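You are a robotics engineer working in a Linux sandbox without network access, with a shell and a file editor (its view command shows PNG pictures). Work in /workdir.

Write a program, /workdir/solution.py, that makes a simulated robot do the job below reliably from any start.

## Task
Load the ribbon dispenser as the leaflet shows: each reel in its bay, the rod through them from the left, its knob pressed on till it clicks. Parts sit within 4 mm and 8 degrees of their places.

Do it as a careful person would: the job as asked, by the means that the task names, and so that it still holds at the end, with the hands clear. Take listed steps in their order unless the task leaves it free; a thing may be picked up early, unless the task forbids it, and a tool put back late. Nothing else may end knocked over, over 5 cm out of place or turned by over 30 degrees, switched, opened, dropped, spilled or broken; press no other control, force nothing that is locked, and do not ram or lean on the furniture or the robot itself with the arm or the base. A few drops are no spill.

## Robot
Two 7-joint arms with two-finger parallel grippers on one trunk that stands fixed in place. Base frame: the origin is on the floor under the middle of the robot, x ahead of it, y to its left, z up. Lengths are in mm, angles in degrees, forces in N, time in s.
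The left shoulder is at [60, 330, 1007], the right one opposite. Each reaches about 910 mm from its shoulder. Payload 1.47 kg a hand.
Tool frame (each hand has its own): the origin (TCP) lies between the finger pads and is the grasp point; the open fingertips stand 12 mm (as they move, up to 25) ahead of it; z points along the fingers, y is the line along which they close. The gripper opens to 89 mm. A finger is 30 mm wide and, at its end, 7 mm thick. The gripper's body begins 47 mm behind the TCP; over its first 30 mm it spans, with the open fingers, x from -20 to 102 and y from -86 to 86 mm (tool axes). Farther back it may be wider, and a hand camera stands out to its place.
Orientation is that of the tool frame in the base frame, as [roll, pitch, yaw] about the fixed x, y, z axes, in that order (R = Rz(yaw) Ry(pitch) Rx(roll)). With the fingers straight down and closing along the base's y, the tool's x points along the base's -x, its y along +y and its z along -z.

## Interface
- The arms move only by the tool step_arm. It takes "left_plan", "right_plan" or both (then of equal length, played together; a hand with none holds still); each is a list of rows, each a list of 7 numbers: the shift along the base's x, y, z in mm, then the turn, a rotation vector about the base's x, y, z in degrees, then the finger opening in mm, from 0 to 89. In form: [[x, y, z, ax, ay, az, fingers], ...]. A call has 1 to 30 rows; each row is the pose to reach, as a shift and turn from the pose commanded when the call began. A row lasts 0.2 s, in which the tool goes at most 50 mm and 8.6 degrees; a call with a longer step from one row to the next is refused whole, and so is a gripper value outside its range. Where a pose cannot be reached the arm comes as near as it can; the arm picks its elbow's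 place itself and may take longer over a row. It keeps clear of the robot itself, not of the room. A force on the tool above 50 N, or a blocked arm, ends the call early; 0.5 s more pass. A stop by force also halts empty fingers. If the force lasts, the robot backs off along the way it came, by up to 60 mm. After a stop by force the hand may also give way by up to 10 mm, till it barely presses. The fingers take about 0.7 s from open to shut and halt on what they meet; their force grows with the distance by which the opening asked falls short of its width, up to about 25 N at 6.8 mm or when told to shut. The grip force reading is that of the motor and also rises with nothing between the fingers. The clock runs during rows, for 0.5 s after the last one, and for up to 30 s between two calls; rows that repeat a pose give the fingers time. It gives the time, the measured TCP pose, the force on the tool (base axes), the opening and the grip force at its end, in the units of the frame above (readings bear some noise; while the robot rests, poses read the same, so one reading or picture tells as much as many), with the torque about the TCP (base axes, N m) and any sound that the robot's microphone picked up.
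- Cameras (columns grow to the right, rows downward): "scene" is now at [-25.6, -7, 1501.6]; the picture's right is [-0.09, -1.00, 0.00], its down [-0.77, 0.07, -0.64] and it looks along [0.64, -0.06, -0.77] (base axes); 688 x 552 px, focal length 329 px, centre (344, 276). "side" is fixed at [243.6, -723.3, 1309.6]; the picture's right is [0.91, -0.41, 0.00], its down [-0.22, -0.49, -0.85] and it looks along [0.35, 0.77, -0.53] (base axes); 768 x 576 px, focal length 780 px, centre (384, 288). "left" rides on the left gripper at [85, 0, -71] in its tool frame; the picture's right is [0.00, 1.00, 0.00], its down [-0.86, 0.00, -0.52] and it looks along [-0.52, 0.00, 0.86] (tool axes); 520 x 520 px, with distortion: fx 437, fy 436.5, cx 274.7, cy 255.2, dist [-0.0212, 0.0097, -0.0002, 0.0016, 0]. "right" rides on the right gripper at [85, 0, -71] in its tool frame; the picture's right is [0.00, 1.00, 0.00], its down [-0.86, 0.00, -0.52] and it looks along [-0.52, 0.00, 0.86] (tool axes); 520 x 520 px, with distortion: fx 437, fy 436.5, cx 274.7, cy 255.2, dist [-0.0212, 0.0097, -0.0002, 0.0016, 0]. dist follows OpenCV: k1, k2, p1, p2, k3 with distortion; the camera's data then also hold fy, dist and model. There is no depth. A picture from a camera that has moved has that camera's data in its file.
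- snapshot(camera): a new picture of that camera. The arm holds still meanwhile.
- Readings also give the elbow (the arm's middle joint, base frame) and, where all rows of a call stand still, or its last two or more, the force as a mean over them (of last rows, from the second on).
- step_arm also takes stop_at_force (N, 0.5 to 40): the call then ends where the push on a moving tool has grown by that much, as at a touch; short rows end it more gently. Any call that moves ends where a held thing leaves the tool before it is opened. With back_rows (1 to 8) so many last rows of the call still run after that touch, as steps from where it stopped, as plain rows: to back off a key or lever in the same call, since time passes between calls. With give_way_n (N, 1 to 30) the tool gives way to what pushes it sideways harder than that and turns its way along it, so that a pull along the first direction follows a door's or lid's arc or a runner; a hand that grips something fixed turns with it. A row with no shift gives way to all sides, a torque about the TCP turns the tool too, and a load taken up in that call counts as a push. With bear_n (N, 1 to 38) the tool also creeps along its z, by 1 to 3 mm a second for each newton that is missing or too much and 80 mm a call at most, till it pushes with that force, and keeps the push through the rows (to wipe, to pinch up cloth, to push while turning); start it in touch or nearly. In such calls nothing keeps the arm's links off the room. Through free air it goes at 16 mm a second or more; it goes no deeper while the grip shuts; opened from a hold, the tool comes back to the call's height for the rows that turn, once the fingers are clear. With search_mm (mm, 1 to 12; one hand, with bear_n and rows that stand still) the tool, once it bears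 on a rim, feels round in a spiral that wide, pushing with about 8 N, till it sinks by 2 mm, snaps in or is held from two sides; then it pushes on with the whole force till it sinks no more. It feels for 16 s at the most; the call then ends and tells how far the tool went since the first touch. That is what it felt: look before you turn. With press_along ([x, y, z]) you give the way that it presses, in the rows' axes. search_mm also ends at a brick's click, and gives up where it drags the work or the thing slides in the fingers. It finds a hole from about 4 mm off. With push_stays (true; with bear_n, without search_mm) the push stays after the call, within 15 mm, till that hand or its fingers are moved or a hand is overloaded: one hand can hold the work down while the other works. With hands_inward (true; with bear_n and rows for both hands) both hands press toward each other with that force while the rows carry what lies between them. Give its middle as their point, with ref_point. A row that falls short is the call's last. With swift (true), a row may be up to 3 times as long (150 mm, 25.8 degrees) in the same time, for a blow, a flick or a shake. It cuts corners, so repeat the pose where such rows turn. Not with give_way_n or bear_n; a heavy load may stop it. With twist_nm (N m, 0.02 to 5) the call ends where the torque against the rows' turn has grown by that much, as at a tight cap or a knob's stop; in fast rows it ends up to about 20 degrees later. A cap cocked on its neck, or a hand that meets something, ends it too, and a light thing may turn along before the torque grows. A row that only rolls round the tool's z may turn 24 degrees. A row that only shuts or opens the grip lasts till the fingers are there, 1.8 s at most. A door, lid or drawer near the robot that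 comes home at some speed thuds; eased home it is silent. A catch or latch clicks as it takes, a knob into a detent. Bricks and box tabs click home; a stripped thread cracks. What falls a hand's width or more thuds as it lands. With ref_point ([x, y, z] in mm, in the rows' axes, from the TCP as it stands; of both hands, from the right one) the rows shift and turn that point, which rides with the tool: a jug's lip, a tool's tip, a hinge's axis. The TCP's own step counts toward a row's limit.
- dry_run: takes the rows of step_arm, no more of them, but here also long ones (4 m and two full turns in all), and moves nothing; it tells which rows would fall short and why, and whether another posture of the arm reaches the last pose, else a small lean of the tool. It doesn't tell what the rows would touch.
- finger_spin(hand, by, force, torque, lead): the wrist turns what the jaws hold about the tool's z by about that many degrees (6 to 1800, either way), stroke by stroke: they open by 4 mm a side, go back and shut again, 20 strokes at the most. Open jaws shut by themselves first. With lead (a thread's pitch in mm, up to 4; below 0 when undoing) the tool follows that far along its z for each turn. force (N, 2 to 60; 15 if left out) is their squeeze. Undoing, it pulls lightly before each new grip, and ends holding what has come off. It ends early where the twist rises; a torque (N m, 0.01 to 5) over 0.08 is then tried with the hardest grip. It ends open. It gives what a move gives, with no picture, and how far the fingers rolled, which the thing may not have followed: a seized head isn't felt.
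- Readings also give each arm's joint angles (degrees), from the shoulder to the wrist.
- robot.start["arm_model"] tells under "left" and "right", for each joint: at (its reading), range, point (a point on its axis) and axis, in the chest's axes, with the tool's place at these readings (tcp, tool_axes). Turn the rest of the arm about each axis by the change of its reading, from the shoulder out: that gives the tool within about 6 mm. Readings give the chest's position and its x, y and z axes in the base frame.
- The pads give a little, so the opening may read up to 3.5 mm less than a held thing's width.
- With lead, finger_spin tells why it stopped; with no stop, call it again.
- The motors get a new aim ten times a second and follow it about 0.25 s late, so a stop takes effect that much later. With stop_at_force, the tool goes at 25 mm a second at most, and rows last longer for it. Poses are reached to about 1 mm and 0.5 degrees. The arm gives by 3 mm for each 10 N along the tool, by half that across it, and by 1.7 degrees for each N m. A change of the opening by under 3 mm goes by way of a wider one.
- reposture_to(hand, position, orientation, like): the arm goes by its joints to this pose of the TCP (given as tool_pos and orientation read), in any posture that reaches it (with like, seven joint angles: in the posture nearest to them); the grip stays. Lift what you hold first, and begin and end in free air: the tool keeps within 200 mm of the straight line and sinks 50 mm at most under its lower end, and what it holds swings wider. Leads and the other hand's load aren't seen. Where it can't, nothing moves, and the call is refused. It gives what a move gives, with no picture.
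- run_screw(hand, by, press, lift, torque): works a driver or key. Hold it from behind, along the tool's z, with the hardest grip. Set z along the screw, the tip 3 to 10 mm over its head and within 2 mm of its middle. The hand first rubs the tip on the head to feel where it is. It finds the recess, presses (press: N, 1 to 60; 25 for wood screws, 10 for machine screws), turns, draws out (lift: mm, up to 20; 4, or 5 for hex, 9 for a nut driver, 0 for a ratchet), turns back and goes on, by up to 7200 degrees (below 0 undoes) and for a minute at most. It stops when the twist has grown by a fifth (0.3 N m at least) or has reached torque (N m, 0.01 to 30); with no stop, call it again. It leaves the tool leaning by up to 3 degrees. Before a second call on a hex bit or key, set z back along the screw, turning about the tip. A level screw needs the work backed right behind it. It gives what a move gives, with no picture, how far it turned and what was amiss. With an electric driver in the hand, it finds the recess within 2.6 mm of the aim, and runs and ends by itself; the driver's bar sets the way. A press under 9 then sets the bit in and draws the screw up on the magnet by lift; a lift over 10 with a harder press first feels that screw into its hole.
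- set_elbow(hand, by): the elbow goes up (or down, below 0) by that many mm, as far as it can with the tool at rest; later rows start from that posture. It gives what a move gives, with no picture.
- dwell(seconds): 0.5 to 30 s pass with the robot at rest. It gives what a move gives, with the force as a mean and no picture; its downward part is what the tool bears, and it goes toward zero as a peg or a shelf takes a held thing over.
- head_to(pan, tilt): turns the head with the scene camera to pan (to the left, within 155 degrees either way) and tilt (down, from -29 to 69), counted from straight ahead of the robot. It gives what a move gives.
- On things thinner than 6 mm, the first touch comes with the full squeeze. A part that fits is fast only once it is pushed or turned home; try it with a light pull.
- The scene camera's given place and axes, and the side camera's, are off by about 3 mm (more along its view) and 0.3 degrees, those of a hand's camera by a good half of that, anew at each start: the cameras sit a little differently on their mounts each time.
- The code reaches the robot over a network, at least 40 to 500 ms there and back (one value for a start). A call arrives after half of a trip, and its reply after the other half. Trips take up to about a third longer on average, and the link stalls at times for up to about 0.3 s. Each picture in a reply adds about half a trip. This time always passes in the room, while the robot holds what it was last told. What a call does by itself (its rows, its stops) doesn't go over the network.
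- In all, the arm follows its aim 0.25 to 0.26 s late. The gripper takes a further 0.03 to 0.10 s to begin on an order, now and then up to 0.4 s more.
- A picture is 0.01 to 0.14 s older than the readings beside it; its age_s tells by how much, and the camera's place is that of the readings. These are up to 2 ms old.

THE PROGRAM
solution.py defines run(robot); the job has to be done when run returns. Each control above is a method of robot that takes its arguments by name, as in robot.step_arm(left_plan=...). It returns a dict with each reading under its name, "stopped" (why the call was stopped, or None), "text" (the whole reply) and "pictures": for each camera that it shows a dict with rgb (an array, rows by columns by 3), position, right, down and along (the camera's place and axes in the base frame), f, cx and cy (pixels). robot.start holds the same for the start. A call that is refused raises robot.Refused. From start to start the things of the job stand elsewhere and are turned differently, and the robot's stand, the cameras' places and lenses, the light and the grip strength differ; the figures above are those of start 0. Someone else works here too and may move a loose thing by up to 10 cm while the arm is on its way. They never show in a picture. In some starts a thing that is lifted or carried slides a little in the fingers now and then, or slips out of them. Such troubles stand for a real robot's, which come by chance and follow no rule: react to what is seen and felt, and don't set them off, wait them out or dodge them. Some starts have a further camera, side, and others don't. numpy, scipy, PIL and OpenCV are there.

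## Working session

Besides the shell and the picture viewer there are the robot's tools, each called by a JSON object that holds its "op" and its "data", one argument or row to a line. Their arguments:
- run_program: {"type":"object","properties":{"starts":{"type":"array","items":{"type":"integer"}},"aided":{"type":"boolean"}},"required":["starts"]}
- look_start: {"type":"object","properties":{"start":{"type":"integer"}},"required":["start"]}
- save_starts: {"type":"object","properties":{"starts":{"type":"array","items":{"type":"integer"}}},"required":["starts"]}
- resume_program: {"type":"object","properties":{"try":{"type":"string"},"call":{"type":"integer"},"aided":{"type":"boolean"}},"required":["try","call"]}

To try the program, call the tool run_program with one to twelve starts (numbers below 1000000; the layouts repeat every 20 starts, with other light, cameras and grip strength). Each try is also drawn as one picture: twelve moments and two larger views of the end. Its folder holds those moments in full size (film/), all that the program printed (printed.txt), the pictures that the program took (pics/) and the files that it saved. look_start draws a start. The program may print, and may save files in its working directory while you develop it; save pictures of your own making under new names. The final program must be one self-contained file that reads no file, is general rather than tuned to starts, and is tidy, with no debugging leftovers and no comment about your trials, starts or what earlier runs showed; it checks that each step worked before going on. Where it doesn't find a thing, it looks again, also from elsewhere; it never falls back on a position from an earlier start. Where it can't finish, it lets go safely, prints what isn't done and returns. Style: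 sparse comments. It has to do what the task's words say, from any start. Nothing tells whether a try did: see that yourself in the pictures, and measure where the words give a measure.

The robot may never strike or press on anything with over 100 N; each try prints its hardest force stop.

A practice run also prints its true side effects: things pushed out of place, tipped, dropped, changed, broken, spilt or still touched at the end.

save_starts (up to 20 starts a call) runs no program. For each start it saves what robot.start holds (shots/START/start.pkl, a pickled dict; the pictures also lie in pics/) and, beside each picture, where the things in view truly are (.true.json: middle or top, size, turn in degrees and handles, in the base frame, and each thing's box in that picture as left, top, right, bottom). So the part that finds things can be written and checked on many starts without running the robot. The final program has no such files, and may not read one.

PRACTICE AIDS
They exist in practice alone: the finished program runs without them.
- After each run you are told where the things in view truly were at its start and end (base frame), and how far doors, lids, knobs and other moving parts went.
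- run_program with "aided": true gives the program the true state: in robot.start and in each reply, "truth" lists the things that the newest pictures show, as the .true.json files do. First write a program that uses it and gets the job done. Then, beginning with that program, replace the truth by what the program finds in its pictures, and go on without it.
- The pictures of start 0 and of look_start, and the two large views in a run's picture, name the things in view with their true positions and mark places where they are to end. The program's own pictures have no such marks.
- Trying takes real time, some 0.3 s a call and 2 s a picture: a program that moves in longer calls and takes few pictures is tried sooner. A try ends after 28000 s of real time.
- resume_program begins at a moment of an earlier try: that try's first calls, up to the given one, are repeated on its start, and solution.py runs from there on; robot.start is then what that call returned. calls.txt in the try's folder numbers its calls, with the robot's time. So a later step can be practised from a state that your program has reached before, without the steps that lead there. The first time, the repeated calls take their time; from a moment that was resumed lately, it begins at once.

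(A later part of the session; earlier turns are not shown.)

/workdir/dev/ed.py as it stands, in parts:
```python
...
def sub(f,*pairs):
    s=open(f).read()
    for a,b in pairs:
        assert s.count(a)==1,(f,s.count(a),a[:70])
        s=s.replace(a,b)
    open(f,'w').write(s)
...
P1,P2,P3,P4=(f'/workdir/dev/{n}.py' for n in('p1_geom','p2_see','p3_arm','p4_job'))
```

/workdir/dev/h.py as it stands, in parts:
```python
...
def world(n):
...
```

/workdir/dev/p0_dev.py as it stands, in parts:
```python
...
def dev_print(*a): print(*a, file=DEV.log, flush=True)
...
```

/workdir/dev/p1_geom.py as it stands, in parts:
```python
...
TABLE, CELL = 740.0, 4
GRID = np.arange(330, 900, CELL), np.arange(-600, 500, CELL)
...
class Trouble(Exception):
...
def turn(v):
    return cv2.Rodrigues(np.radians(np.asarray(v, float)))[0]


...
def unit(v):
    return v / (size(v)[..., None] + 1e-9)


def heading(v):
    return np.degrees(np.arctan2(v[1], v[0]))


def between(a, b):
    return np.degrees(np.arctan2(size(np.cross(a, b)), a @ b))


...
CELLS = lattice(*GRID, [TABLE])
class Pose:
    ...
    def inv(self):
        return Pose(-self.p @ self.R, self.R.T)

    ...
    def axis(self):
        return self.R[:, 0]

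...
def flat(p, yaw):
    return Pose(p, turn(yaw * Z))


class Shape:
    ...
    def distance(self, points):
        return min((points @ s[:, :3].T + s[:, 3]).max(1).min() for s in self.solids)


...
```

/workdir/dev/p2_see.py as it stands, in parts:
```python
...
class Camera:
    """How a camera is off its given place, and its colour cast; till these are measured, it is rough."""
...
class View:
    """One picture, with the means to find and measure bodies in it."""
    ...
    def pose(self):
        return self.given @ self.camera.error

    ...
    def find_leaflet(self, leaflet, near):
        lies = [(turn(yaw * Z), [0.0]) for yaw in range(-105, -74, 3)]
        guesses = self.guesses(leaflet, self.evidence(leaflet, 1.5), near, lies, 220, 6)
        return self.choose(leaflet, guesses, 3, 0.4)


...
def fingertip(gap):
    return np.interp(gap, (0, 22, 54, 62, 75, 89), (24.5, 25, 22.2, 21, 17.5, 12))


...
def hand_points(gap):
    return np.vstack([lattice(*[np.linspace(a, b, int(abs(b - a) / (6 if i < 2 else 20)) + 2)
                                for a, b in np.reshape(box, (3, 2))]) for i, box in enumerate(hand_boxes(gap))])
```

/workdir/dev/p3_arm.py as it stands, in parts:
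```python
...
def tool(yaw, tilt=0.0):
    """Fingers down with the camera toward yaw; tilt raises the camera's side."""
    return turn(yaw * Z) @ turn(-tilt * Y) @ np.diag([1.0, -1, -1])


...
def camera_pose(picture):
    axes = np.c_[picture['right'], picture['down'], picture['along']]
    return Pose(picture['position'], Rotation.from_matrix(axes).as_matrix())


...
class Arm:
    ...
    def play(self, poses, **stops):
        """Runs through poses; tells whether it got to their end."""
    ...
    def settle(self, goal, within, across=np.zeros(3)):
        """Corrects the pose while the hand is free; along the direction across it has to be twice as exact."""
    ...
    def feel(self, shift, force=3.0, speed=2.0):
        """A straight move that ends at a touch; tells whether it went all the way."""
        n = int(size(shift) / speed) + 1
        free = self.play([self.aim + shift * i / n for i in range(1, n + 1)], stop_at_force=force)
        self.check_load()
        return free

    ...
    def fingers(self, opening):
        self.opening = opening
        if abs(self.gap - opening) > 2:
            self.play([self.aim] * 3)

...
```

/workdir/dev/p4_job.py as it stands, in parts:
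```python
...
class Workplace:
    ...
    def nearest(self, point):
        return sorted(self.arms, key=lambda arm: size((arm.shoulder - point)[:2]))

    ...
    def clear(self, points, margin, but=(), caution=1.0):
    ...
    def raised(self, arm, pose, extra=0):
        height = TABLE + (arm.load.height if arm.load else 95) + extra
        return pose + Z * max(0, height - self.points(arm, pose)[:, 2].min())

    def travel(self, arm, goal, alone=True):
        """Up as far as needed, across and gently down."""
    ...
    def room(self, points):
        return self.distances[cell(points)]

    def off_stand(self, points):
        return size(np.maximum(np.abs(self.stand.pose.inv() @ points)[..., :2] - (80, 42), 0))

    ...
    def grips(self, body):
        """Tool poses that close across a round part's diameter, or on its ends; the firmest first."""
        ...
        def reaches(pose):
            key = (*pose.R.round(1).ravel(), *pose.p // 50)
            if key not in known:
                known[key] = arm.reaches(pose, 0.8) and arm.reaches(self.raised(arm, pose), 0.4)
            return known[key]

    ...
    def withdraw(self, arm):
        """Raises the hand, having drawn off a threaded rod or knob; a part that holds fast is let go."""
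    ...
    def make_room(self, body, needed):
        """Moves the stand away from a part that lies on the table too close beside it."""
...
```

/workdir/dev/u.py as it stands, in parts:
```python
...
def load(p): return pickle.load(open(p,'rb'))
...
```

View /workdir/runs/039_start6009/film.png

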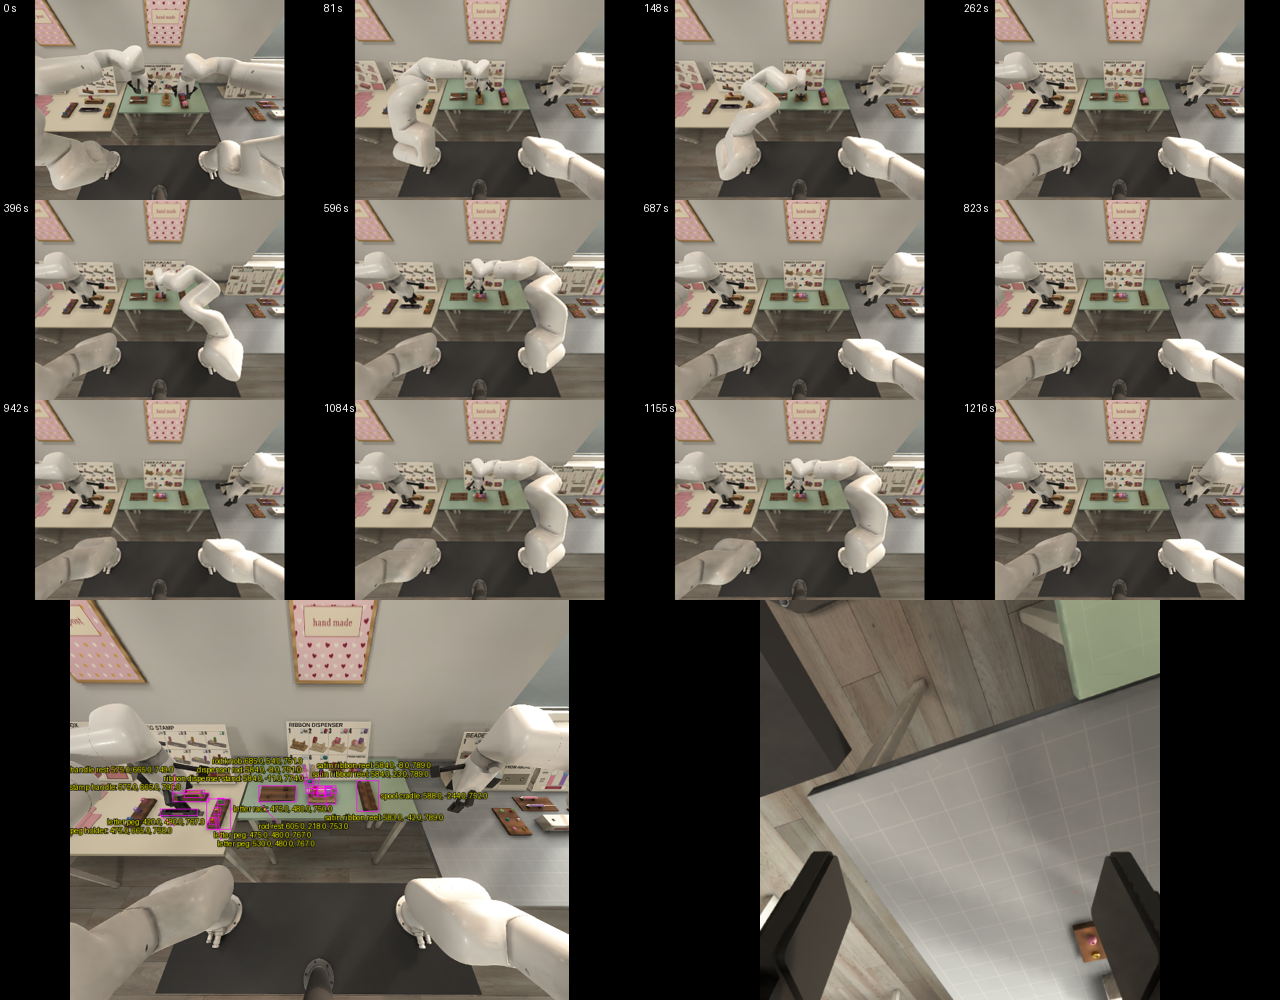

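```bash
cd /workdir; ls runs/039_start6009 runs/039_start6009/pics | head -150; tail -n 190 runs/039_start6009/calls.txt | cut -c1-170 | head -120
```

```text
runs/039_start6009:
calls.txt
film
film.png
pics
printed.txt
solution.py

runs/039_start6009/pics:
000_left.json
000_left.png
000_right.json
000_right.png
000_scene.json
000_scene.png
000_side.json
000_side.png
001_left.json
001_left.png
002_right.json
002_right.png
008_scene.json
008_scene.png
010_scene.json
010_scene.png
014_right.json
014_right.png
018_right.json
018_right.png
022_right.json
022_right.png
028_scene.json
028_scene.png
032_right.json
032_right.png
038_right.json
038_right.png
044_left.json
044_left.png
047_left.json
047_left.png
052_left.json
052_left.png
056_left.json
056_left.png
062_scene.json
062_scene.png
066_left.json
066_left.png
086_right.json
086_right.png
090_scene.json
090_scene.png
092_scene.json
092_scene.png
095_right.json
095_right.png
099_right.json
099_right.png
109_right.json
109_right.png
114_right.json
114_right.png
130_right.json
130_right.png
134_scene.json
134_scene.png
137_right.json
137_right.png
141_right.json
141_right.png
153_right.json
153_right.png
158_right.json
158_right.png
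172_right.json
172_right.png
175_scene.json
175_scene.png
178_right.json
178_right.png
181_right.json
181_right.png
191_right.json
191_right.png
196_right.json
196_right.png
213_right.json
213_right.png
217_scene.json
217_scene.png
219_scene.json
219_scene.png
222_left.json
222_left.png
226_left.json
226_left.png
236_left.json
236_left.png
240_right.json
240_right.png
244_left.json
244_left.png
246_right.json
246_right.png
255_right.json
255_right.png
258_right.json
258_right.png
261_right.json
261_right.png
265_right.json
265_right.png
270_right.json
270_right.png
273_right.json
273_right.png
277_right.json
277_right.png
283_scene.json
283_scene.png
286_left.json
286_left.png
289_left.json
289_left.png
294_left.json
294_left.png
303_left.json
303_left.png
315_right.json
315_right.png
318_scene.json
318_scene.png
321_right.json
321_right.png
325_left.json
325_left.png
328_left.json
328_left.png
336_right.json
336_right.png
339_scene.json
339_scene.png
341_scene.json
341_scene.png
344_left.json
344_left.png
347_left.json
347_left.png
355_right.json
248 539.6 s dwell
249 539.9 s snapshot
250 543.9 s step_arm
251 545.1 s dwell
252 545.4 s snapshot
253 554.0 s step_arm
254 556.6 s step_arm
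255 557.9 s step_arm
256 559.2 s dwell
257 559.4 s snapshot
258 561.1 s step_arm
259 563.6 s step_arm
260 565.4 s step_arm
261 566.7 s step_arm
262 569.0 s dwell
263 570.5 s step_arm
264 571.8 s dwell
265 572.0 s snapshot
266 575.4 s step_arm
267 576.6 s dwell
268 578.4 s step_arm
269 579.7 s step_arm
270 581.1 s step_arm
271 582.6 s step_arm
272 588.3 s step_arm
273 590.4 s reposture_to
274 595.5 s step_arm
275 596.7 s dwell
276 596.9 s snapshot
277 603.6 s step_arm
278 604.9 s dwell
279 605.1 s snapshot
280 611.3 s step_arm
281 612.6 s dwell
282 612.8 s snapshot
283 619.5 s step_arm
284 624.8 s step_arm
285 626.0 s dwell
286 626.2 s snapshot
287 629.3 s step_arm
288 630.5 s dwell
289 630.8 s snapshot
290 662.2 s step_arm
291 663.5 s step_arm
292 664.9 s step_arm
293 670.3 s step_arm
294 675.3 s step_arm
295 676.5 s dwell
296 676.8 s snapshot
297 683.6 s step_arm
298 684.8 s dwell
299 685.1 s snapshot
300 686.6 s dwell
301 686.9 s snapshot
302 692.3 s step_arm
303 693.5 s dwell
304 693.8 s snapshot
305 696.8 s step_arm
306 698.0 s dwell
307 698.3 s snapshot
308 729.8 s step_arm
309 731.1 s step_arm
310 732.4 s step_arm
311 737.7 s step_arm
312 742.7 s step_arm
313 744.0 s dwell
314 744.2 s snapshot
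315 750.8 s step_arm
316 752.2 s dwell
317 752.5 s snapshot
318 754.0 s dwell
319 754.2 s snapshot
320 759.7 s step_arm
321 760.9 s dwell
322 761.1 s snapshot
323 763.9 s step_arm
324 765.3 s step_arm
325 766.5 s dwell
326 766.8 s snapshot
327 798.2 s step_arm
328 799.5 s step_arm
329 800.9 s step_arm
330 806.3 s step_arm
331 811.3 s step_arm
332 812.6 s dwell
333 812.8 s snapshot
334 819.6 s step_arm
335 820.9 s dwell
336 821.1 s snapshot
337 822.7 s dwell
338 822.9 s snapshot
339 828.4 s step_arm
340 829.6 s dwell
341 829.9 s snapshot
342 832.9 s step_arm
343 834.1 s dwell
344 834.4 s snapshot
345 865.8 s step_arm
346 867.1 s step_arm
347 868.5 s step_arm
348 873.9 s step_arm
349 878.9 s step_arm
350 880.2 s dwell
351 880.4 s snapshot
352 887.7 s step_arm
353 888.9 s dwell
354 889.1 s snapshot
355 890.8 s dwell
356 891.0 s snapshot
357 896.5 s step_arm
358 897.8 s dwell
359 898.0 s snapshot
360 901.0 s step_arm
361 902.2 s dwell
362 902.5 s snapshot
363 933.9 s step_arm
364 935.3 s step_arm
365 936.6 s step_arm
366 942.0 s step_arm
367 947.0 s step_arm
```

```bash
cd /workdir; ls runs/039_start6009/pics/*.png | tail -n 70 | xargs -n1 basename | tr '\n' ' '; cat dev/h.py | head -80; cat dev/ed.py; cat dev/build.py
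```

```text
178_right.png 181_right.png 191_right.png 196_right.png 213_right.png 217_scene.png 219_scene.png 222_left.png 226_left.png 236_left.png 240_right.png 244_left.png 246_right.png 255_right.png 258_right.png 261_right.png 265_right.png 270_right.png 273_right.png 277_right.png 283_scene.png 286_left.png 289_left.png 294_left.png 303_left.png 315_right.png 318_scene.png 321_right.png 325_left.png 328_left.png 336_right.png 339_scene.png 341_scene.png 344_left.png 347_left.png 355_right.png 358_scene.png 360_scene.png 363_left.png 367_left.png 375_right.png 378_scene.png 380_scene.png 383_left.png 386_left.png 394_right.png 397_scene.png 399_scene.png 402_left.png 405_left.png 413_right.png 416_scene.png 418_scene.png 421_left.png 424_left.png 432_right.png 435_scene.png 437_scene.png 440_left.png 443_left.png 451_right.png 454_scene.png 456_scene.png 459_left.png 462_left.png 470_right.png 473_scene.png 475_scene.png 478_left.png 481_left.png import sys; sys.path.insert(0,'/workdir/dev')
import os; os.chdir('/workdir/v')
import builtins, pickle, json, time
import numpy as np
for n in ('dev_call','dev_note','dev_print','dev_image','dev_trouble'): setattr(builtins,n,lambda *a,**k:None)
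from p4_job import *
np.set_printoptions(suppress=True,linewidth=200,precision=1)
class Fake:
    class Refused(Exception): pass
    def __init__(s,n): s.start=pickle.load(open(f'/workdir/shots/{n}/start.pkl','rb'))
    def snapshot(s,camera): return s.start
def things(n):
    T={}
    for cam in('scene','left','right','side'):
        try:
            for t in json.load(open(f'/workdir/shots/{n}/pics/000_{cam}.true.json'))['things']: T[t['name']+(str(t['size'][2]) if 'reel' in t['name'] else '')]=t
        except FileNotFoundError: pass
    return list(T.values())
def world(n):
    from tu import truth
    j=Job(Fake(n)); T=things(n)
    for b in j.bodies: b.local=truth(T,b)
    v=j.snap.__func__
    hands=[(hand_shape(a.gap,10),a.pose) for a in j.arms]
    p=j.link.readings['pictures']['scene']; j.overview=View(p,Camera(),camera_pose(p),j.bodies,hands)
    if not j.leaflet.local: j.overview.find_leaflet(j.leaflet,j.stand.pose.p+150*X)
    return j

import glob,re
def shot(run,call):
    d=glob.glob(f'/workdir/runs/{run}')[0]
    snaps=[int(l.split()[0]) for l in open(d+'/calls.txt') if 'snapshot' in l]
    f=[x for x in sorted(glob.glob(d+'/pics/*.png')) if not os.path.basename(x).startswith('000')][snaps.index(call)]
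    p=json.load(open(f[:-3]+'json')); p['rgb']=cv2.imread(f)[...,::-1].copy()
    return p,json.load(open(f'{d}/read{call:03d}.json'))
def logged(run,call):
    """job with the state that the log shows at that call"""
    d=glob.glob(f'/workdir/runs/{run}')[0]
    j=Job(Fake(int(d.split('start')[1])%20)); num=lambda s:np.array(s.split(),float)
    order=[]
    for l in open(d+'/log.txt'):
        if l.startswith('  '):
            if int(l.split()[0])>call: break
            if 'snapshot' in l: cam=l.split()[3]
            continue
        m=re.search(r'(stand|red reel|pink reel|purple reel|rod|knob|leaflet) \[([^\]]*)\] yaw (\S+) pitch (\S+) match \[([^\]]*)\](.*)',l)
        if not m: continue
        if l.startswith('calibrate'):
            a=getattr(j,cam); a.camera=Camera(); a.camera.error=Pose().nudged(num(l[l.index('[')+1:l.index(']')]))
        b=[b for b in j.bodies if b.name==m[1]][0]
        if num(m[5]).min()<0.33: continue
        b.carrier=None; b.local=Pose(num(m[2]),turn(float(m[3])*Z)@turn(-float(m[4])*Y))
        if l.startswith('verify'): b.ride(j.stand)
    return j
def replay(j,run,call,arm=None):
    p,r=shot(run,call); rd=dict(r['read']); rd['pictures']={arm.name if arm else 'scene':p}
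    j.link.robot.dwell=lambda seconds:rd; j.link.robot.snapshot=lambda camera:rd
    j.link.readings=rd
    for a in j.arms: a.aim=a.pose
    return j.snap(arm)
def show(v,*bodies,name='a'):
    im=cv2.resize(v.rgb.astype(np.uint8),None,fx=2,fy=2,interpolation=cv2.INTER_CUBIC)
    for b in bodies:
        for q in v.outline(b,b.pose)[1]: cv2.circle(im,tuple(np.round(q*2+.5).astype(int).tolist()),1,(255,255,0),-1)
    cv2.imwrite(f'/workdir/v/{name}.png',im[...,::-1])
import re
def sub(f,*pairs):
    s=open(f).read()
    for a,b in pairs:
        assert s.count(a)==1,(f,s.count(a),a[:70])
        s=s.replace(a,b)
    open(f,'w').write(s)
def method(f,name,new):
    s=open(f).read()
    m=list(re.finditer(r'^    def %s\(.*?(?=^    def |^    @|^class |^def |\Z)'%name,s,re.S|re.M))
    assert len(m)==1,(name,len(m))
    tail=m[0][0][len(m[0][0].rstrip('\n')):]
    s=s[:m[0].start()]+(new.strip('\n')+tail if new else '')+s[m[0].end():]
    open(f,'w').write(s)
P1,P2,P3,P4=(f'/workdir/dev/{n}.py' for n in('p1_geom','p2_see','p3_arm','p4_job'))
import sys,re
final='final' in sys.argv
out=''
for f in('p1_geom','p2_see','p3_arm','p4_job'):
    s=open(f'/workdir/dev/{f}.py').read()
    s=''.join(l for l in s.splitlines(True) if '#IMPORT' not in l and not(final and '#DEV' in l))
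    out+=s.strip('\n')+'\n\n\n'
out=out.rstrip('\n')+'\n'
if not final: out+=f"\nSTOP_AT_TROUBLE={'stop' in sys.argv}\nCHECKS={'checks' in sys.argv}\n"+open('/workdir/dev/p0_dev.py').read()
out=re.sub(r'\n{4,}','\n\n\n',out)
open('/workdir/solution.py','w').write(out); compile(out,'solution.py','exec'); print(len(out.splitlines()),'lines')
```

```bash
cd /workdir; python - <<'E'
import cv2,numpy as np
d='runs/039_start6009/pics/'
ims=[cv2.imread(d+n+'.png') for n in('294_left','303_left','315_right','321_right','325_left','328_left')]
cv2.imwrite('v/a.png',np.vstack([np.hstack(ims[:3]),np.hstack(ims[3:])]))
E
cat dev/p0_dev.py; cat dev/exp4.py; cat dev/resume.py
```

```text
import pickle, time, json
np.set_printoptions(suppress=True, linewidth=250, precision=2)
class DEV: log = open('log.txt', 'w'); n = 0; k = 0; truth = None; click = False; job = None; t0 = time.process_time(); stop = STOP_AT_TROUBLE
def dev_print(*a): print(*a, file=DEV.log, flush=True)
def dev_start(job): DEV.job = job
def dev_clicked(): return DEV.click
def dev_call(control, args, r):
    DEV.n += 1
    if r.get('truth'): DEV.truth = r['truth']
    extra = {k: v for k, v in r.items() if k in ('sound', 'sounds') or not (k.startswith(('left', 'right', 'chest', 'head')) or k in ('stopped', 'text', 'time_s', 'pictures', 'truth'))}
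    if 'click' in r['text']: DEV.click = True
    if control == 'step_arm':
        for h in ('left', 'right'):
            if h + '_plan' in args:
                p = args[h + '_plan']
                dev_print(f"  {DEV.n} {r['time_s']} {h} n{len(p)}", np.array(p[-1]).round(1), args.get('stop_at_force', ''), '->', r[h + '_tool_pos'], 'F', r.get(h + '_mean force', r[h + '_ft_force']), 'gap', r[h + '_finger_gap'], 'J', np.round(r[h + '_joint angles']).astype(int)[[2, 3, 6]], r['stopped'] or '', extra or '')
    elif control != 'dwell' or extra: dev_print(f"  {DEV.n} {r.get('time_s')} {control}", args.get('camera', ''), extra or '', f'cpu {time.process_time() - DEV.t0:.0f}')
    if control == 'dwell': DEV.read = {k: v for k, v in r.items() if k not in ('pictures', 'truth')}
    if control == 'snapshot' and hasattr(DEV, 'read'):
        DEV.read['F'] = 0
        json.dump({'read': DEV.read, 'truth': r.get('truth')}, open(f'read{DEV.n:03d}.json', 'w'), default=lambda a: np.asarray(a).tolist())
def dev_truth(b):
    for t in DEV.truth or []:
        n = t['name']
        if 'reel' in n: n = {18: 'red', 34: 'pink', 26: 'purple'}[t['size'][2]] + ' reel'
        if {'ribbon dispenser stand': 'stand', 'dispenser rod': 'rod', 'rod knob': 'knob'}.get(n, n) == b.name: return t['centre'], t['yaw'], t['tilt']
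def dev_note(what, body, *views):
    P = body.pose
    dev_print(what, body.name, P.p, f'yaw {P.yaw:.2f} pitch {np.degrees(np.arcsin(P.axis[2])):.2f}', 'match', np.array([v.match(body) for v in views]), ('local', body.local.p, np.degrees(body.local.axis)) if body.carrier else '', dev_truth(body) or '')
    for v in views[:2]:
        im = cv2.resize(v.rgb.astype(np.uint8), None, fx=2, fy=2, interpolation=cv2.INTER_CUBIC)
        for q in v.outline(body, P)[1]: cv2.circle(im, tuple(np.round(q * 2 + .5).astype(int).tolist()), 1, (0, 0, 255) if body.name in ('stand', 'leaflet', 'rod') else (255, 255, 0), -1)
        DEV.k += 1
        cv2.imwrite(f'o{DEV.n:03d}_{DEV.k:03d}_{what.split()[0]}_{body.name.split()[0]}.jpg', im[..., ::-1])
def dev_image(name, a): cv2.imwrite(f'o{DEV.n:03d}_{name}.png', cv2.resize(np.clip(a[::-1, ::-1] * 2 + 60 * (a[::-1, ::-1] > 0), 0, 255).astype(np.uint8), None, fx=3, fy=3, interpolation=cv2.INTER_NEAREST))
def dev_check(job, arm, *bodies):
    if not CHECKS: return
    v = job.snap(arm); old = [b.local for b in bodies]
    for b in bodies: fit([b], [v], (4, 3, 2)); dev_note('check', b, v)
    dev_print('rel', bodies[1].pose.inv() @ bodies[0].pose.p)
    for b, o in zip(bodies, old): b.local = o
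def dev_trouble(t):
    dev_print('TROUBLE', t)
    if DEV.stop: raise SystemError(str(t))
def dev_end(job):
    for b in job.loaded(): dev_print('END', b.name, b.local.p)
import sys,subprocess
subprocess.run(['python','/workdir/dev/build.py'])
open('/workdir/solution.py','a').write(f'''
EACH = {sys.argv[1]}; DONE = [0]; RNG = np.random.default_rng(int(time.time() * 1000) % 2 ** 31)
_press = Job.press_knob
def press_knob(self):
    if DONE[0] >= EACH: return _press(self)
    stand, knob, arm = self.stand, self.knob, self.right
    self.fetch(knob, [arm], lambda grip: [placing(grip, self.on_axis(WALL + 10, 51), -stand.pose.axis)] if grip.axis[0] > 0 else [])
    dev_print('EXP fetched', DONE[0])
    for _ in range(3000):
        side = RNG.choice(4, p=[0.45, 0.25, 0.15, 0.15]); yaw = RNG.uniform(-180, 180)
        n = np.array([(-1, 0, 0), (1, 0, 0), (0, 1, 0), (0, -1, 0)][side], float); t = np.cross(Z, n)
        ext = (knob.shape.corners @ turn(yaw * Z).T @ -n).max()
        at = n * ((68 if side < 2 else 42) + ext + 1.5) + t * RNG.uniform(-1, 1) * (14 if side < 2 else 45)
        shift = n * RNG.uniform(10, 60) + t * RNG.uniform(-30, 30)
        goal = stand.pose @ Pose(shift)
        place = flat(goal @ at, stand.pose.yaw + yaw)
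        if self.room(goal @ stand.foot).min() < 6 or self.stretch(goal.p) > 705 or self.room(place.p) < 12: continue
        lays = self.lays(knob, [place], 22, knob.local)
        if lays and arm.reaches(lays[0], 0.5) and self.fits(knob, lays[0], 2): break
    else:
        dev_print('EXP no place'); DONE[0] = EACH; raise Trouble('dropped')
    DONE[0] += 1
    self.travel(arm, lays[0] + 15 * Z); self.let_go(arm, 15)
    self.examine(knob, arm)
    p = knob.pose.p; knob.local = None
    assert self.carry_stand(flat((*(p - stand.pose.R @ at)[:2], TABLE), stand.pose.yaw))
    dev_print('EXP side', side, 'yaw', round(yaw), at.round())
    raise Trouble('dropped')
Job.press_knob = press_knob
def run(robot):
    job = Job(robot); dev_start(job); shaken = False; n = 0
    while n < 10 and job.misses < 2 and (shaken or job.remaining()):
        name, step = (job.remaining() + [('c', None)])[0]
        try:
            (job.recover if shaken else step)(); shaken = False
        except Trouble as t:
            print(name, t); dev_trouble(t); shaken = True; job.setbacks += 1
            if str(t) != 'dropped': n += 1
    print('left', job.remaining())
    job.leave(); dev_end(job)
''')
import sys,pickle,subprocess
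n=int(sys.argv[1]); loaded=sys.argv[2]
subprocess.run(['python','/workdir/dev/build.py'])
st=pickle.load(open(f'/workdir/shots/{n}/start.pkl','rb'))
import numpy as np
am={h:{k:np.array(v).tolist() for k,v in m.items()} for h,m in st['arm_model'].items()}
s=open('/workdir/solution.py').read()
s=s.replace("    job = Job(robot)\n",f"    robot.start = dict(robot.dwell(seconds=0.5), arm_model={am})\n    job = Job(robot)\n    for b in job.bodies[1:1 + {loaded}]: b.carrier, b.local = job.stand, b.place\n")
s=s.replace("        for arm in self.arms:\n            arm.fingers(89)\n","        for b in self.loaded(): b.local = None\n        for arm in self.arms:\n            arm.fingers(89)\n")
s=s.replace("                    self.stand.pose = flat((*spots[0][:2], TABLE), -90)\n","                    self.stand.pose = flat((*spots[0][:2], TABLE), -90)\n                    for b in self.loaded(): b.local = b.place\n")
open('/workdir/solution.py','w').write(s)
```

View /workdir/v/a.png

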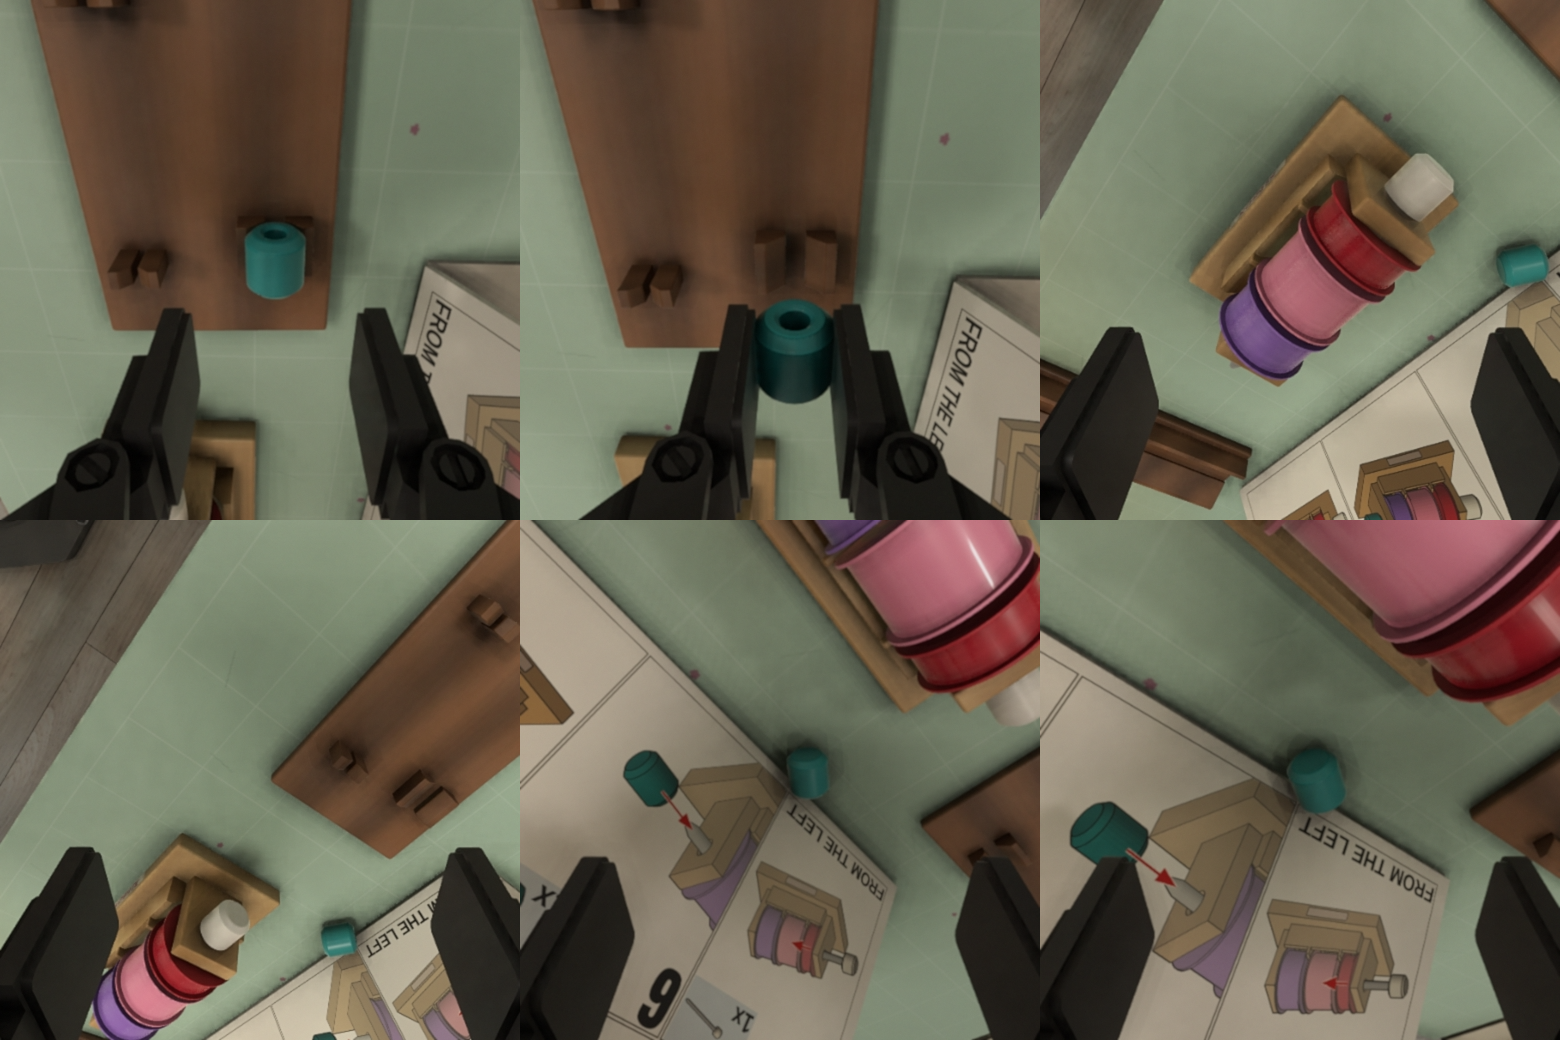

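```bash
cd /workdir; cat dev/t31.py | head -60; cat dev/tu.py; nproc
```

```text
from h import *
from tu import truth
from multiprocessing import Pool
runs=pickle.load(open('/workdir/v/firsts.pkl','rb'))
OLD={r[0]:r for r in pickle.load(open('/workdir/v/tinge.pkl','rb'))}
def one(a):
    n,cast=a
    f=runs[n]; p=json.load(open(f[:-3]+'json')); p['rgb']=np.clip(cv2.imread(f)[...,::-1]*np.exp([cast,0,-cast]),0,255)
    j=Job(Fake(n%20)); T=things(n%20)
    hands=[(hand_shape(89,10),a.rest) for a in j.arms]
    j.snap=lambda arm=None:View(p,j.head_camera,camera_pose(p),j.bodies,hands)
    j.park=lambda arm:None; j.link=lambda *a,**k:None
    for a in j.arms: a.fingers=lambda g:None; a.straighten=lambda:None
    st=truth(T,j.stand); lf=truth(T,j.leaflet)
    try: j.prepare()
    except Trouble as t: return n,cast,str(t)
    err=size((j.stand.pose.p-st.p)[:2])
    return n,cast,round(err),(j.leaflet.pose.p[:2]-OLD[n][5]).round(),(j.leaflet.pose.p-lf.p)[:2].round() if lf else None
if __name__=='__main__':
    A=[(n,0) for n in sorted(runs)]+[(n,0.05) for n in (5000,4,12,18,63,2000,2010,3007,5010,5007,5008)]+[(n,-0.05) for n in (14,28,1043,1056,2002,4013,5004,5019)]
    for r in Pool(2).map(one,A): print(*r,end=' | ')
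from u import *
from p2_see import *
import json,time
np.set_printoptions(suppress=True,linewidth=200,precision=2)
def campose(p):
    return Pose(p['position'],Rotation.from_matrix(np.c_[p['right'],p['down'],p['along']]).as_matrix())
def toolpose(r,h): return Pose(r[h+'_tool_pos'],Rotation.from_euler('xyz',r[h+'_orientation'],degrees=True).as_matrix())
def mkview(p,cam,r,bodies,camera=None):
    hands=[(hand_shape(r[h+'_finger_gap'],6 if h==cam else 10),toolpose(r,h)) for h in('left','right')]
    return View(p,camera or Camera(cam!='scene'),campose(p),bodies,hands)
def truth(T,b):
    for t in T:
        n=t['name']
        if 'reel' in n: n={18:'red',34:'pink',26:'purple'}[t['size'][2]]+' reel'
        n={'ribbon dispenser stand':'stand','dispenser rod':'rod','rod knob':'knob'}.get(n,n)
        if n==b.name:
            c=np.array(t['centre']); y=t['yaw']
            if n=='stand': c[2]-=34
            if n=='rod': y-=32.5; c=c-63*turn(y*Z)@X
            if n=='leaflet': c=c-133*Z-97*turn(y*Z)@Y
            return flat(c,y)
def draw(v,bodies,s=2,crop=None):
    im=cv2.resize(v.rgb.astype(np.uint8),None,fx=s,fy=s,interpolation=cv2.INTER_CUBIC)
    U=[]
    for b in bodies:
        if b.local is None: continue
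        uv=v.outline(b,b.pose)[1]; U.append(uv)
        for q in uv: cv2.circle(im,tuple(np.round((q+.5)*s-.5).astype(int).tolist()),1,(0,0,255) if b.name in('stand','leaflet','rod') else (255,255,0),-1)
    if crop and U and len(np.vstack(U)):
        c=(np.vstack(U).min(0)+np.vstack(U).max(0))*s/2; a=np.clip(c-crop//2,0,v.extent*s-crop).astype(int); im=im[a[1]:a[1]+crop,a[0]:a[0]+crop]
    return im
2
```

```bash
cd /workdir; cat > dev/t34.py <<'E'
from h import *
import p4_job
j=world(9)
print('leaflet true',j.leaflet.pose.p,j.leaflet.pose.yaw)
true=j.leaflet.pose
p=json.load(open('/workdir/runs/039_start6009/pics/008_scene.json')); p['rgb']=cv2.imread('/workdir/runs/039_start6009/pics/008_scene.png')[...,::-1].copy()
v=View(p,Camera(),camera_pose(p),[j.leaflet],[])
j.leaflet.local=None
print(v.find_leaflet(j.leaflet,np.array([750,-70,765.])),j.leaflet.pose.p,j.leaflet.pose.yaw)
E
python dev/t34.py
```

```text
leaflet true [697. -45. 740.] -90.0
True [698.56 -40.57 740.  ] -90.61743450257336
```

```bash
cd /workdir; cat > dev/t35.py <<'E'
from h import *
import p4_job
from multiprocessing import Pool
def one(a):
    name,yaw,slack,err=a
    j=world(9)
    j.stand.pose=flat((584,-11,TABLE),-90)
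    for b in j.reels+[j.rod]: b.carrier=j.stand; b.local=b.place
    j.knob.local=None
    j.clutter=np.zeros((len(GRID[0]),len(GRID[1])),bool)
    b={'knob':j.knob,'reel':j.reels[1],'red':j.reels[0]}[name]; b.carrier=None
    R=turn(yaw*Z); back=j.leaflet.pose.inv()
    for x in np.arange(640,720,0.25):
        b.pose=Pose((x,54 if name=='knob' else 110,TABLE+b.radius),R)
        if j.leaflet.shape.distance(back@(b.pose@b.shape.corners))<0: break
    j.leaflet.pose=j.leaflet.pose+err*X
    b.cramped=True; out=[]
    def fits(pose,margin=1):
        return all(j.clear(pose@hand_points(g),margin,[b],0.2) for g in (b.width,b.width+slack))
    for b.hold in b.holds:
        G=j.grips(b); n=next((i for i,p in enumerate(G) if fits(p) and j.left.reaches(p,0.8)),None)
        out.append('-' if n is None else f'{n*100//len(G)}')
    return f'{yaw}:'+'/'.join(out)
if __name__=='__main__':
    with Pool(2) as P:
        for name in('knob','reel','red'):
            for slack,err in((22,0),(22,-3),(10,0),(10,-3),(8,0)):
                print(name,slack,err,*P.map(one,[(name,y,slack,err) for y in range(0,91,10)]),flush=True)
E
time python dev/t35.py
```

```text
knob 22 0 0:9/- 10:22/- 20:53/- 30:-/- 40:-/- 50:-/- 60:-/- 70:-/- 80:-/- 90:-/23
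knob 22 -3 0:16/- 10:39/- 20:86/- 30:-/- 40:-/- 50:-/- 60:-/- 70:-/- 80:-/- 90:-/47
knob 10 0 0:9/- 10:14/- 20:28/- 30:64/- 40:-/- 50:-/- 60:-/- 70:-/- 80:-/- 90:-/23
knob 10 -3 0:16/- 10:27/- 20:53/- 30:-/- 40:-/- 50:-/- 60:-/- 70:-/- 80:-/- 90:-/47
knob 8 0 0:9/- 10:14/- 20:28/- 30:64/- 40:-/- 50:-/- 60:-/- 70:-/- 80:-/- 90:-/23
reel 22 0 0:0/- 10:0/- 20:1/- 30:6/- 40:18/18 50:41/5 60:64/1 70:-/1 80:-/1 90:-/1
reel 22 -3 0:0/- 10:1/- 20:5/- 30:18/- 40:30/81 50:55/17 60:83/6 70:-/1 80:-/1 90:-/1
reel 10 0 0:0/- 10:0/- 20:1/- 30:6/22 40:17/5 50:28/0 60:46/1 70:82/1 80:-/1 90:-/1
reel 10 -3 0:0/- 10:1/- 20:5/- 30:13/68 40:28/18 50:55/5 60:76/1 70:-/1 80:-/1 90:-/1
reel 8 0 0:0/- 10:0/- 20:1/- 30:6/11 40:15/5 50:28/0 60:46/1 70:80/1 80:-/1 90:-/1
red 22 0 0:0/- 10:2/- 20:14/- 30:30/- 40:54/40 50:87/5 60:-/1 70:-/1 80:-/1 90:-/1
red 22 -3 0:3/- 10:15/- 20:31/- 30:58/- 40:81/86 50:-/22 60:-/8 70:-/1 80:-/1 90:-/1
red 10 0 0:0/- 10:2/- 20:20/- 30:30/17 40:54/5 50:72/1 60:96/1 70:-/1 80:-/1 90:-/1
red 10 -3 0:3/- 10:15/- 20:37/- 30:58/85 40:80/18 50:96/8 60:-/1 70:-/1 80:-/1 90:-/1
red 8 0 0:0/- 10:2/- 20:20/- 30:30/11 40:54/5 50:70/1 60:96/1 70:-/1 80:-/1 90:-/1
real	4m14.359s
user	7m7.167s
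sys	0m1.256s
```

```bash
cd /workdir; cat > dev/t36.py <<'E'
from h import *
for n in range(20):
    j=world(n); L=j.leaflet.pose; out=[]
    for y in (-150,-75,0,75,150):
        p=L@(y,-8,22)
        t=next((t for t in (0,10,20,30) if any(a.reaches(Pose(p+25*Z,tool(180,t)),0.5) and a.reaches(Pose(p+100*Z,tool(180,t)),0.3) for a in j.arms)),None)
        t2=next((t for t in (0,10,20,30) if any(a.reaches(Pose(p+25*Z,tool(180,-t)),0.5) and a.reaches(Pose(p+100*Z,tool(180,-t)),0.3) for a in j.arms)),None)
        out.append((t,t2))
    print(n,L.p,round(L.yaw),out)
E
time python dev/t36.py; grep -n "def make_room" -A32 dev/p4_job.py; grep -n "DEV" dev/p4_job.py | head -40
```

```text
0 [ 697.48 -141.87  740.  ] -90 [(0, 0), (0, 0), (0, 0), (None, 20), (None, 30)]
1 [637.13  20.92 740.  ] -87 [(0, 0), (0, 0), (0, 0), (0, 0), (0, 0)]
2 [702.51 -39.94 740.  ] -90 [(0, 0), (0, 0), (0, 0), (0, 0), (None, 10)]
3 [818.62   7.79 740.  ] -90 [(None, 20), (None, 20), (None, 30), (None, 30), (None, 20)]
4 [757.06 -48.43 740.  ] -90 [(None, 10), (None, 10), (None, 10), (None, 10), (None, 20)]
5 [758.9  -95.19 740.  ] -90 [(None, 10), (None, 20), (None, 10), (None, 10), (None, 30)]
6 [752.15 -99.38 740.  ] -90 [(None, 10), (None, 10), (None, 10), (None, 10), (None, 30)]
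7 [647. -95. 740.] -90 [(0, 0), (0, 0), (0, 0), (0, 0), (None, 20)]
8 [737.11  31.37 740.  ] -89 [(None, 10), (0, 0), (None, 10), (None, 10), (0, 0)]
9 [697. -45. 740.] -90 [(0, 0), (0, 0), (0, 0), (0, 0), (None, 10)]
10 [797.14 -46.65 740.  ] -90 [(None, 20), (None, 20), (None, 20), (None, 20), (None, 20)]
11 [710.54 -95.52 740.  ] -90 [(0, 0), (0, 0), (0, 0), (None, 10), (None, 20)]
12 [ 748. -159.  740.] -90 [(None, 10), (None, 10), (0, 0), (None, 30), (None, None)]
13 [756.98 -42.17 740.  ] -90 [(None, 10), (None, 10), (None, 10), (None, 10), (None, 20)]
14 [757.79 -96.33 740.  ] -90 [(None, 10), (None, 20), (None, 10), (None, 10), (None, 30)]
15 [697. -95. 740.] -90 [(0, 0), (0, 0), (0, 0), (0, 0), (None, 20)]
16 [788.04  41.67 740.  ] -88 [(None, 20), (None, 10), (None, 20), (None, 20), (None, 20)]
17 [697. -95. 740.] -90 [(0, 0), (0, 0), (0, 0), (0, 0), (None, 20)]
18 [797.75 -35.02 740.  ] -91 [(None, 20), (None, 20), (None, 20), (None, 20), (None, 20)]
19 [854.25   3.89 740.  ] -90 [(None, 30), (None, None), (None, None), (None, None), (None, 30)]
473:    def make_room(self, body, needed):
474-        """Moves the stand away from a part that lies on the table too close beside it."""
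475-        points = body.pose @ body.shape.skin
476-        gap = self.off_stand(points).min()
477-        if gap < needed and (body.pose @ body.shape.corners)[:, 2].min() < TABLE + 7:
478-            gaps = self.off_stand(points + (self.stand.pose.p - CELLS)[:, None]).min(1)
479-            place = self.stand_place(gaps)
480-            dev_print('make_room', gap, place.p - self.stand.pose.p, gaps[size(CELLS - place.p).argmin()])  #DEV
481-            if gaps[size(CELLS - place.p).argmin()] > gap + 10 and self.carry_stand(place):
482-                raise Trouble(f'the {body.name} lay too close to the stand')
483-
484-    def grasp(self, body, arms, uses):
485-        """Takes a part for one of its uses or, failing that, in a way that lets it be laid down better."""
486-        view = self.examine(body, arms[0])
487-        origin, resorts = body.pose, {arm: self.resorts(body, arm) for arm in self.nearest(body.pose.p)}
488-        direct = [(arm, body.holds[0], uses) for arm in arms]
489-        good, poor = ([(arm, hold, resorts[arm][n]) for n in kinds for hold in body.holds for arm in resorts]
490-                      for kinds in ((0, 1), (2, 3, 4)))
491-        likely = sorted(direct + good, key=lambda way: len(self.tried) > 1 and way[1] == body.holds[0])
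492-        for ways, body.cramped in itertools.product((likely, poor), (False, True)):
493-            for arm, body.hold, way in ways:
494-                if self.pick(arm, body, view, way):
495-                    arm.origin = origin if way is uses and abs(origin.axis[2]) < 0.12 else None
496-                    return
497-        self.tried.clear()
498-        self.make_room(body, 45)
499-        body.local = None
500-        raise Trouble(f'no hand can grip the {body.name}')
501-
502-    def fetch(self, body, arms, uses):
503-        """Has one of arms hold a part for one of its uses, if need be by way of the table; gives both."""
504-        for _ in range(4):
505-            self.grasp(body, arms, uses)
128:            dev_image('room', self.distances)  #DEV
163:        if moved: dev_note('search', body, view)  #DEV
173:        dev_print('likeliest', np.array([m for m, _ in found]))  #DEV
184:        dev_note('track', body, view)  #DEV
214:        dev_note(f'calibrate {Pose().step_to(arm.camera.error)} {np.array(matches)}', stand, *views)  #DEV
311:        dev_note('pick', body, close, view)  #DEV
346:                dev_print('pulled', self.stand.pose.inv() @ part.pose.p, self.link.clicked)  #DEV
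354:            dev_print('weight', arm.read('mean force'))  #DEV
374:            dev_note(f'slid {match:.2f}', body, view)  #DEV
480:            dev_print('make_room', gap, place.p - self.stand.pose.p, gaps[size(CELLS - place.p).argmin()])  #DEV
547:        dev_note(f'hole {view.hole(knob):.2f}', knob, view)  #DEV
561:                dev_note('leaflet', self.leaflet, self.overview)  #DEV
633:        dev_note(f'verify {askew:.1f}', part, view)  #DEV
673:        dev_note('rod', rod, own, view)  #DEV
686:            dev_print('pushed', depth, round(self.threaded(rod), 1), arm.read('mean force'), arm.read('moment'))  #DEV
803:                dev_trouble(trouble)  #DEV
817:    dev_start(job)  #DEV
825:    dev_end(job)  #DEV
real	0m45.445s
user	0m51.307s
sys	0m1.028s
```

```bash
cd /workdir/dev; python - <<'E'
from ed import *
sub(P4,('''    def grasp(self, body, arms, uses):
''','''    def roll_out(self, body):
        """Rolls a part away from what it lies against, under shut fingertips; tells whether they got at it."""
        middle, across = body.pose.p, unit(np.cross(Z, body.pose.axis))
        way = max(across, -across, key=lambda way: self.room(middle + 3 * body.radius * way))
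        for tilt, arm, end in itertools.product((20, 30, 10, 0), self.nearest(middle), (0, 180)):
            R = turn(tilt * np.cross(Z, way)) @ tool(heading(way) + end)
            pose = Pose(middle - (body.radius + fingertip(0)) * R[:, 2] - 5 * way, R)
            if all(arm.reaches(there, 0.4) and self.clear(there @ hand_points(0), 1, [body], 0.2)
                   for there in (pose, pose + 30 * way, self.raised(arm, pose))):
                break
        else:
            return False
        arm.fingers(0)
        self.travel(arm, pose @ Pose(-12 * Z))
        arm.settle(pose @ Pose(-12 * Z), 1.0)
        touched = not arm.feel(15 * R[:, 2], 2.5, 1)
        dev_print('roll', tilt, arm.name, end, way, touched, pose.inv() @ arm.pose.p)  #DEV
        if touched:
            arm.play([arm.aim + step * way for step in range(1, 31)], bear_n=4)
            arm.aim = arm.pose
        self.withdraw(arm)
        return touched

    def grasp(self, body, arms, uses):
'''),
('''        self.make_room(body, 45)
        body.local = None
''','''        self.make_room(body, 45)
        if abs(body.pose.axis[2]) < 0.3 and self.roll_out(body):
            raise Trouble(f'the {body.name} had to be rolled clear')
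        self.make_room(body, 80)
        body.local = None
'''))
E
cat > t37.py <<'E'
from h import *
from multiprocessing import Pool
class Done(Exception): pass
def one(a):
    n,sx,sy=a
    j=world(n)
    j.stand.pose=flat((sx,sy,TABLE),-90)
    for b in j.reels+[j.rod]: b.carrier=j.stand; b.local=b.place
    b=j.knob; back=j.leaflet.pose.inv(); out=[]
    j.distances=np.clip(-(back@CELLS)[:,1],0,60).reshape(len(GRID[0]),-1)
    def tr(arm,pose,alone=True): raise Done(f'{arm.name[0]}{between(pose.R[:,2],-Z):.0f}')
    j.travel=tr
    for a in j.arms: a.fingers=lambda g:None
    for dy in (-90,0,70):
      for yaw in (-75,-55,-35,35,55,75):
        R=turn(yaw*Z)
        for x in np.arange(600,900,0.5):
            b.pose=Pose((x,sy+dy,TABLE+b.radius),R)
            if j.leaflet.shape.distance(back@(b.pose@b.shape.corners))<0: break
        try: j.roll_out(b); out.append('---')
        except Done as d: out.append(str(d))
      out.append(f'({j.off_stand(b.pose@b.shape.skin).min():.0f})|')
    return n,' '.join(out)
if __name__=='__main__':
    for r in Pool(2).map(one,[(0,554,-90),(1,534,-84),(2,617,4),(3,635,1),(4,591,-49),(5,606,-97),(6,603,-25),(7,539,-50),(8,610,-15),(9,584,-11),(10,610,-40),(18,610,-40),(19,630,0)]): print(*r)
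E
time python t37.py
```

```text
0 r20 r20 r20 r20 r20 r20 (84)| r20 r20 r20 r20 r20 r20 (83)| r20 r20 r20 r20 r20 r20 (84)|
1 r20 r20 r20 r20 r20 r20 (55)| r20 r10 r20 r20 r10 r20 (48)| r20 r20 r10 r20 r20 r20 (44)|
2 r20 r20 r20 r10 r20 r20 (29)| --- --- --- --- --- --- (25)| --- l10 --- l20 l10 --- (25)|
3 r20 r20 r30 --- r30 r20 (124)| r30 r30 r30 l30 l30 l30 (123)| l30 --- --- l30 l20 l20 (123)|
4 r20 r20 r20 r20 r20 r20 (107)| r20 r20 r20 l20 r20 r20 (106)| l20 l20 r20 l20 l20 l20 (106)|
5 r20 r20 r20 r20 r20 r20 (94)| r20 r20 r20 r20 r20 r20 (92)| r20 r20 r20 l20 r20 r20 (93)|
6 r20 r20 r20 r20 r20 r20 (90)| r20 r20 r20 l20 r20 r20 (88)| l20 l20 r20 l20 l20 l20 (88)|
7 r20 r20 r20 r20 r20 r20 (50)| r20 l10 r20 r20 r10 r20 (47)| l20 l20 l20 l20 l20 l20 (47)|
8 r20 r20 r20 r20 r20 r20 (70)| r20 r20 r20 l20 r20 r20 (67)| l20 l20 l20 l20 l20 l20 (66)|
9 r20 r20 r20 r20 r20 r20 (54)| r20 r20 r20 r20 r20 r20 (52)| l20 l20 l20 l20 l20 l20 (52)|
10 r20 r20 r20 --- r20 r20 (127)| r20 r20 r20 l30 l30 r20 (127)| l30 r30 r30 l20 l20 l20 (127)|
18 r20 r20 r20 --- r20 r20 (127)| r20 r20 r20 l30 l30 r20 (127)| l30 r30 r30 l20 l20 l20 (128)|
19 r30 r30 --- --- --- r30 (164)| --- --- --- --- --- --- (164)| --- --- --- --- l30 l30 (164)|
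real	0m24.470s
user	0m41.934s
sys	0m0.889s
```

```bash
cd /workdir; python dev/resume.py 9 4; grep -n "robot.start = \|b.local = None\|b.local = b.place" solution.py | cut -c1-120
```

```text
1719 lines
1396:        for b in self.loaded(): b.local = None
1411:                    for b in self.loaded(): b.local = b.place
1661:    robot.start = dict(robot.dwell(seconds=0.5), arm_model={'left': {'at': [54.55, -10.94, -25.67, 118.42, -4.98, 7
```

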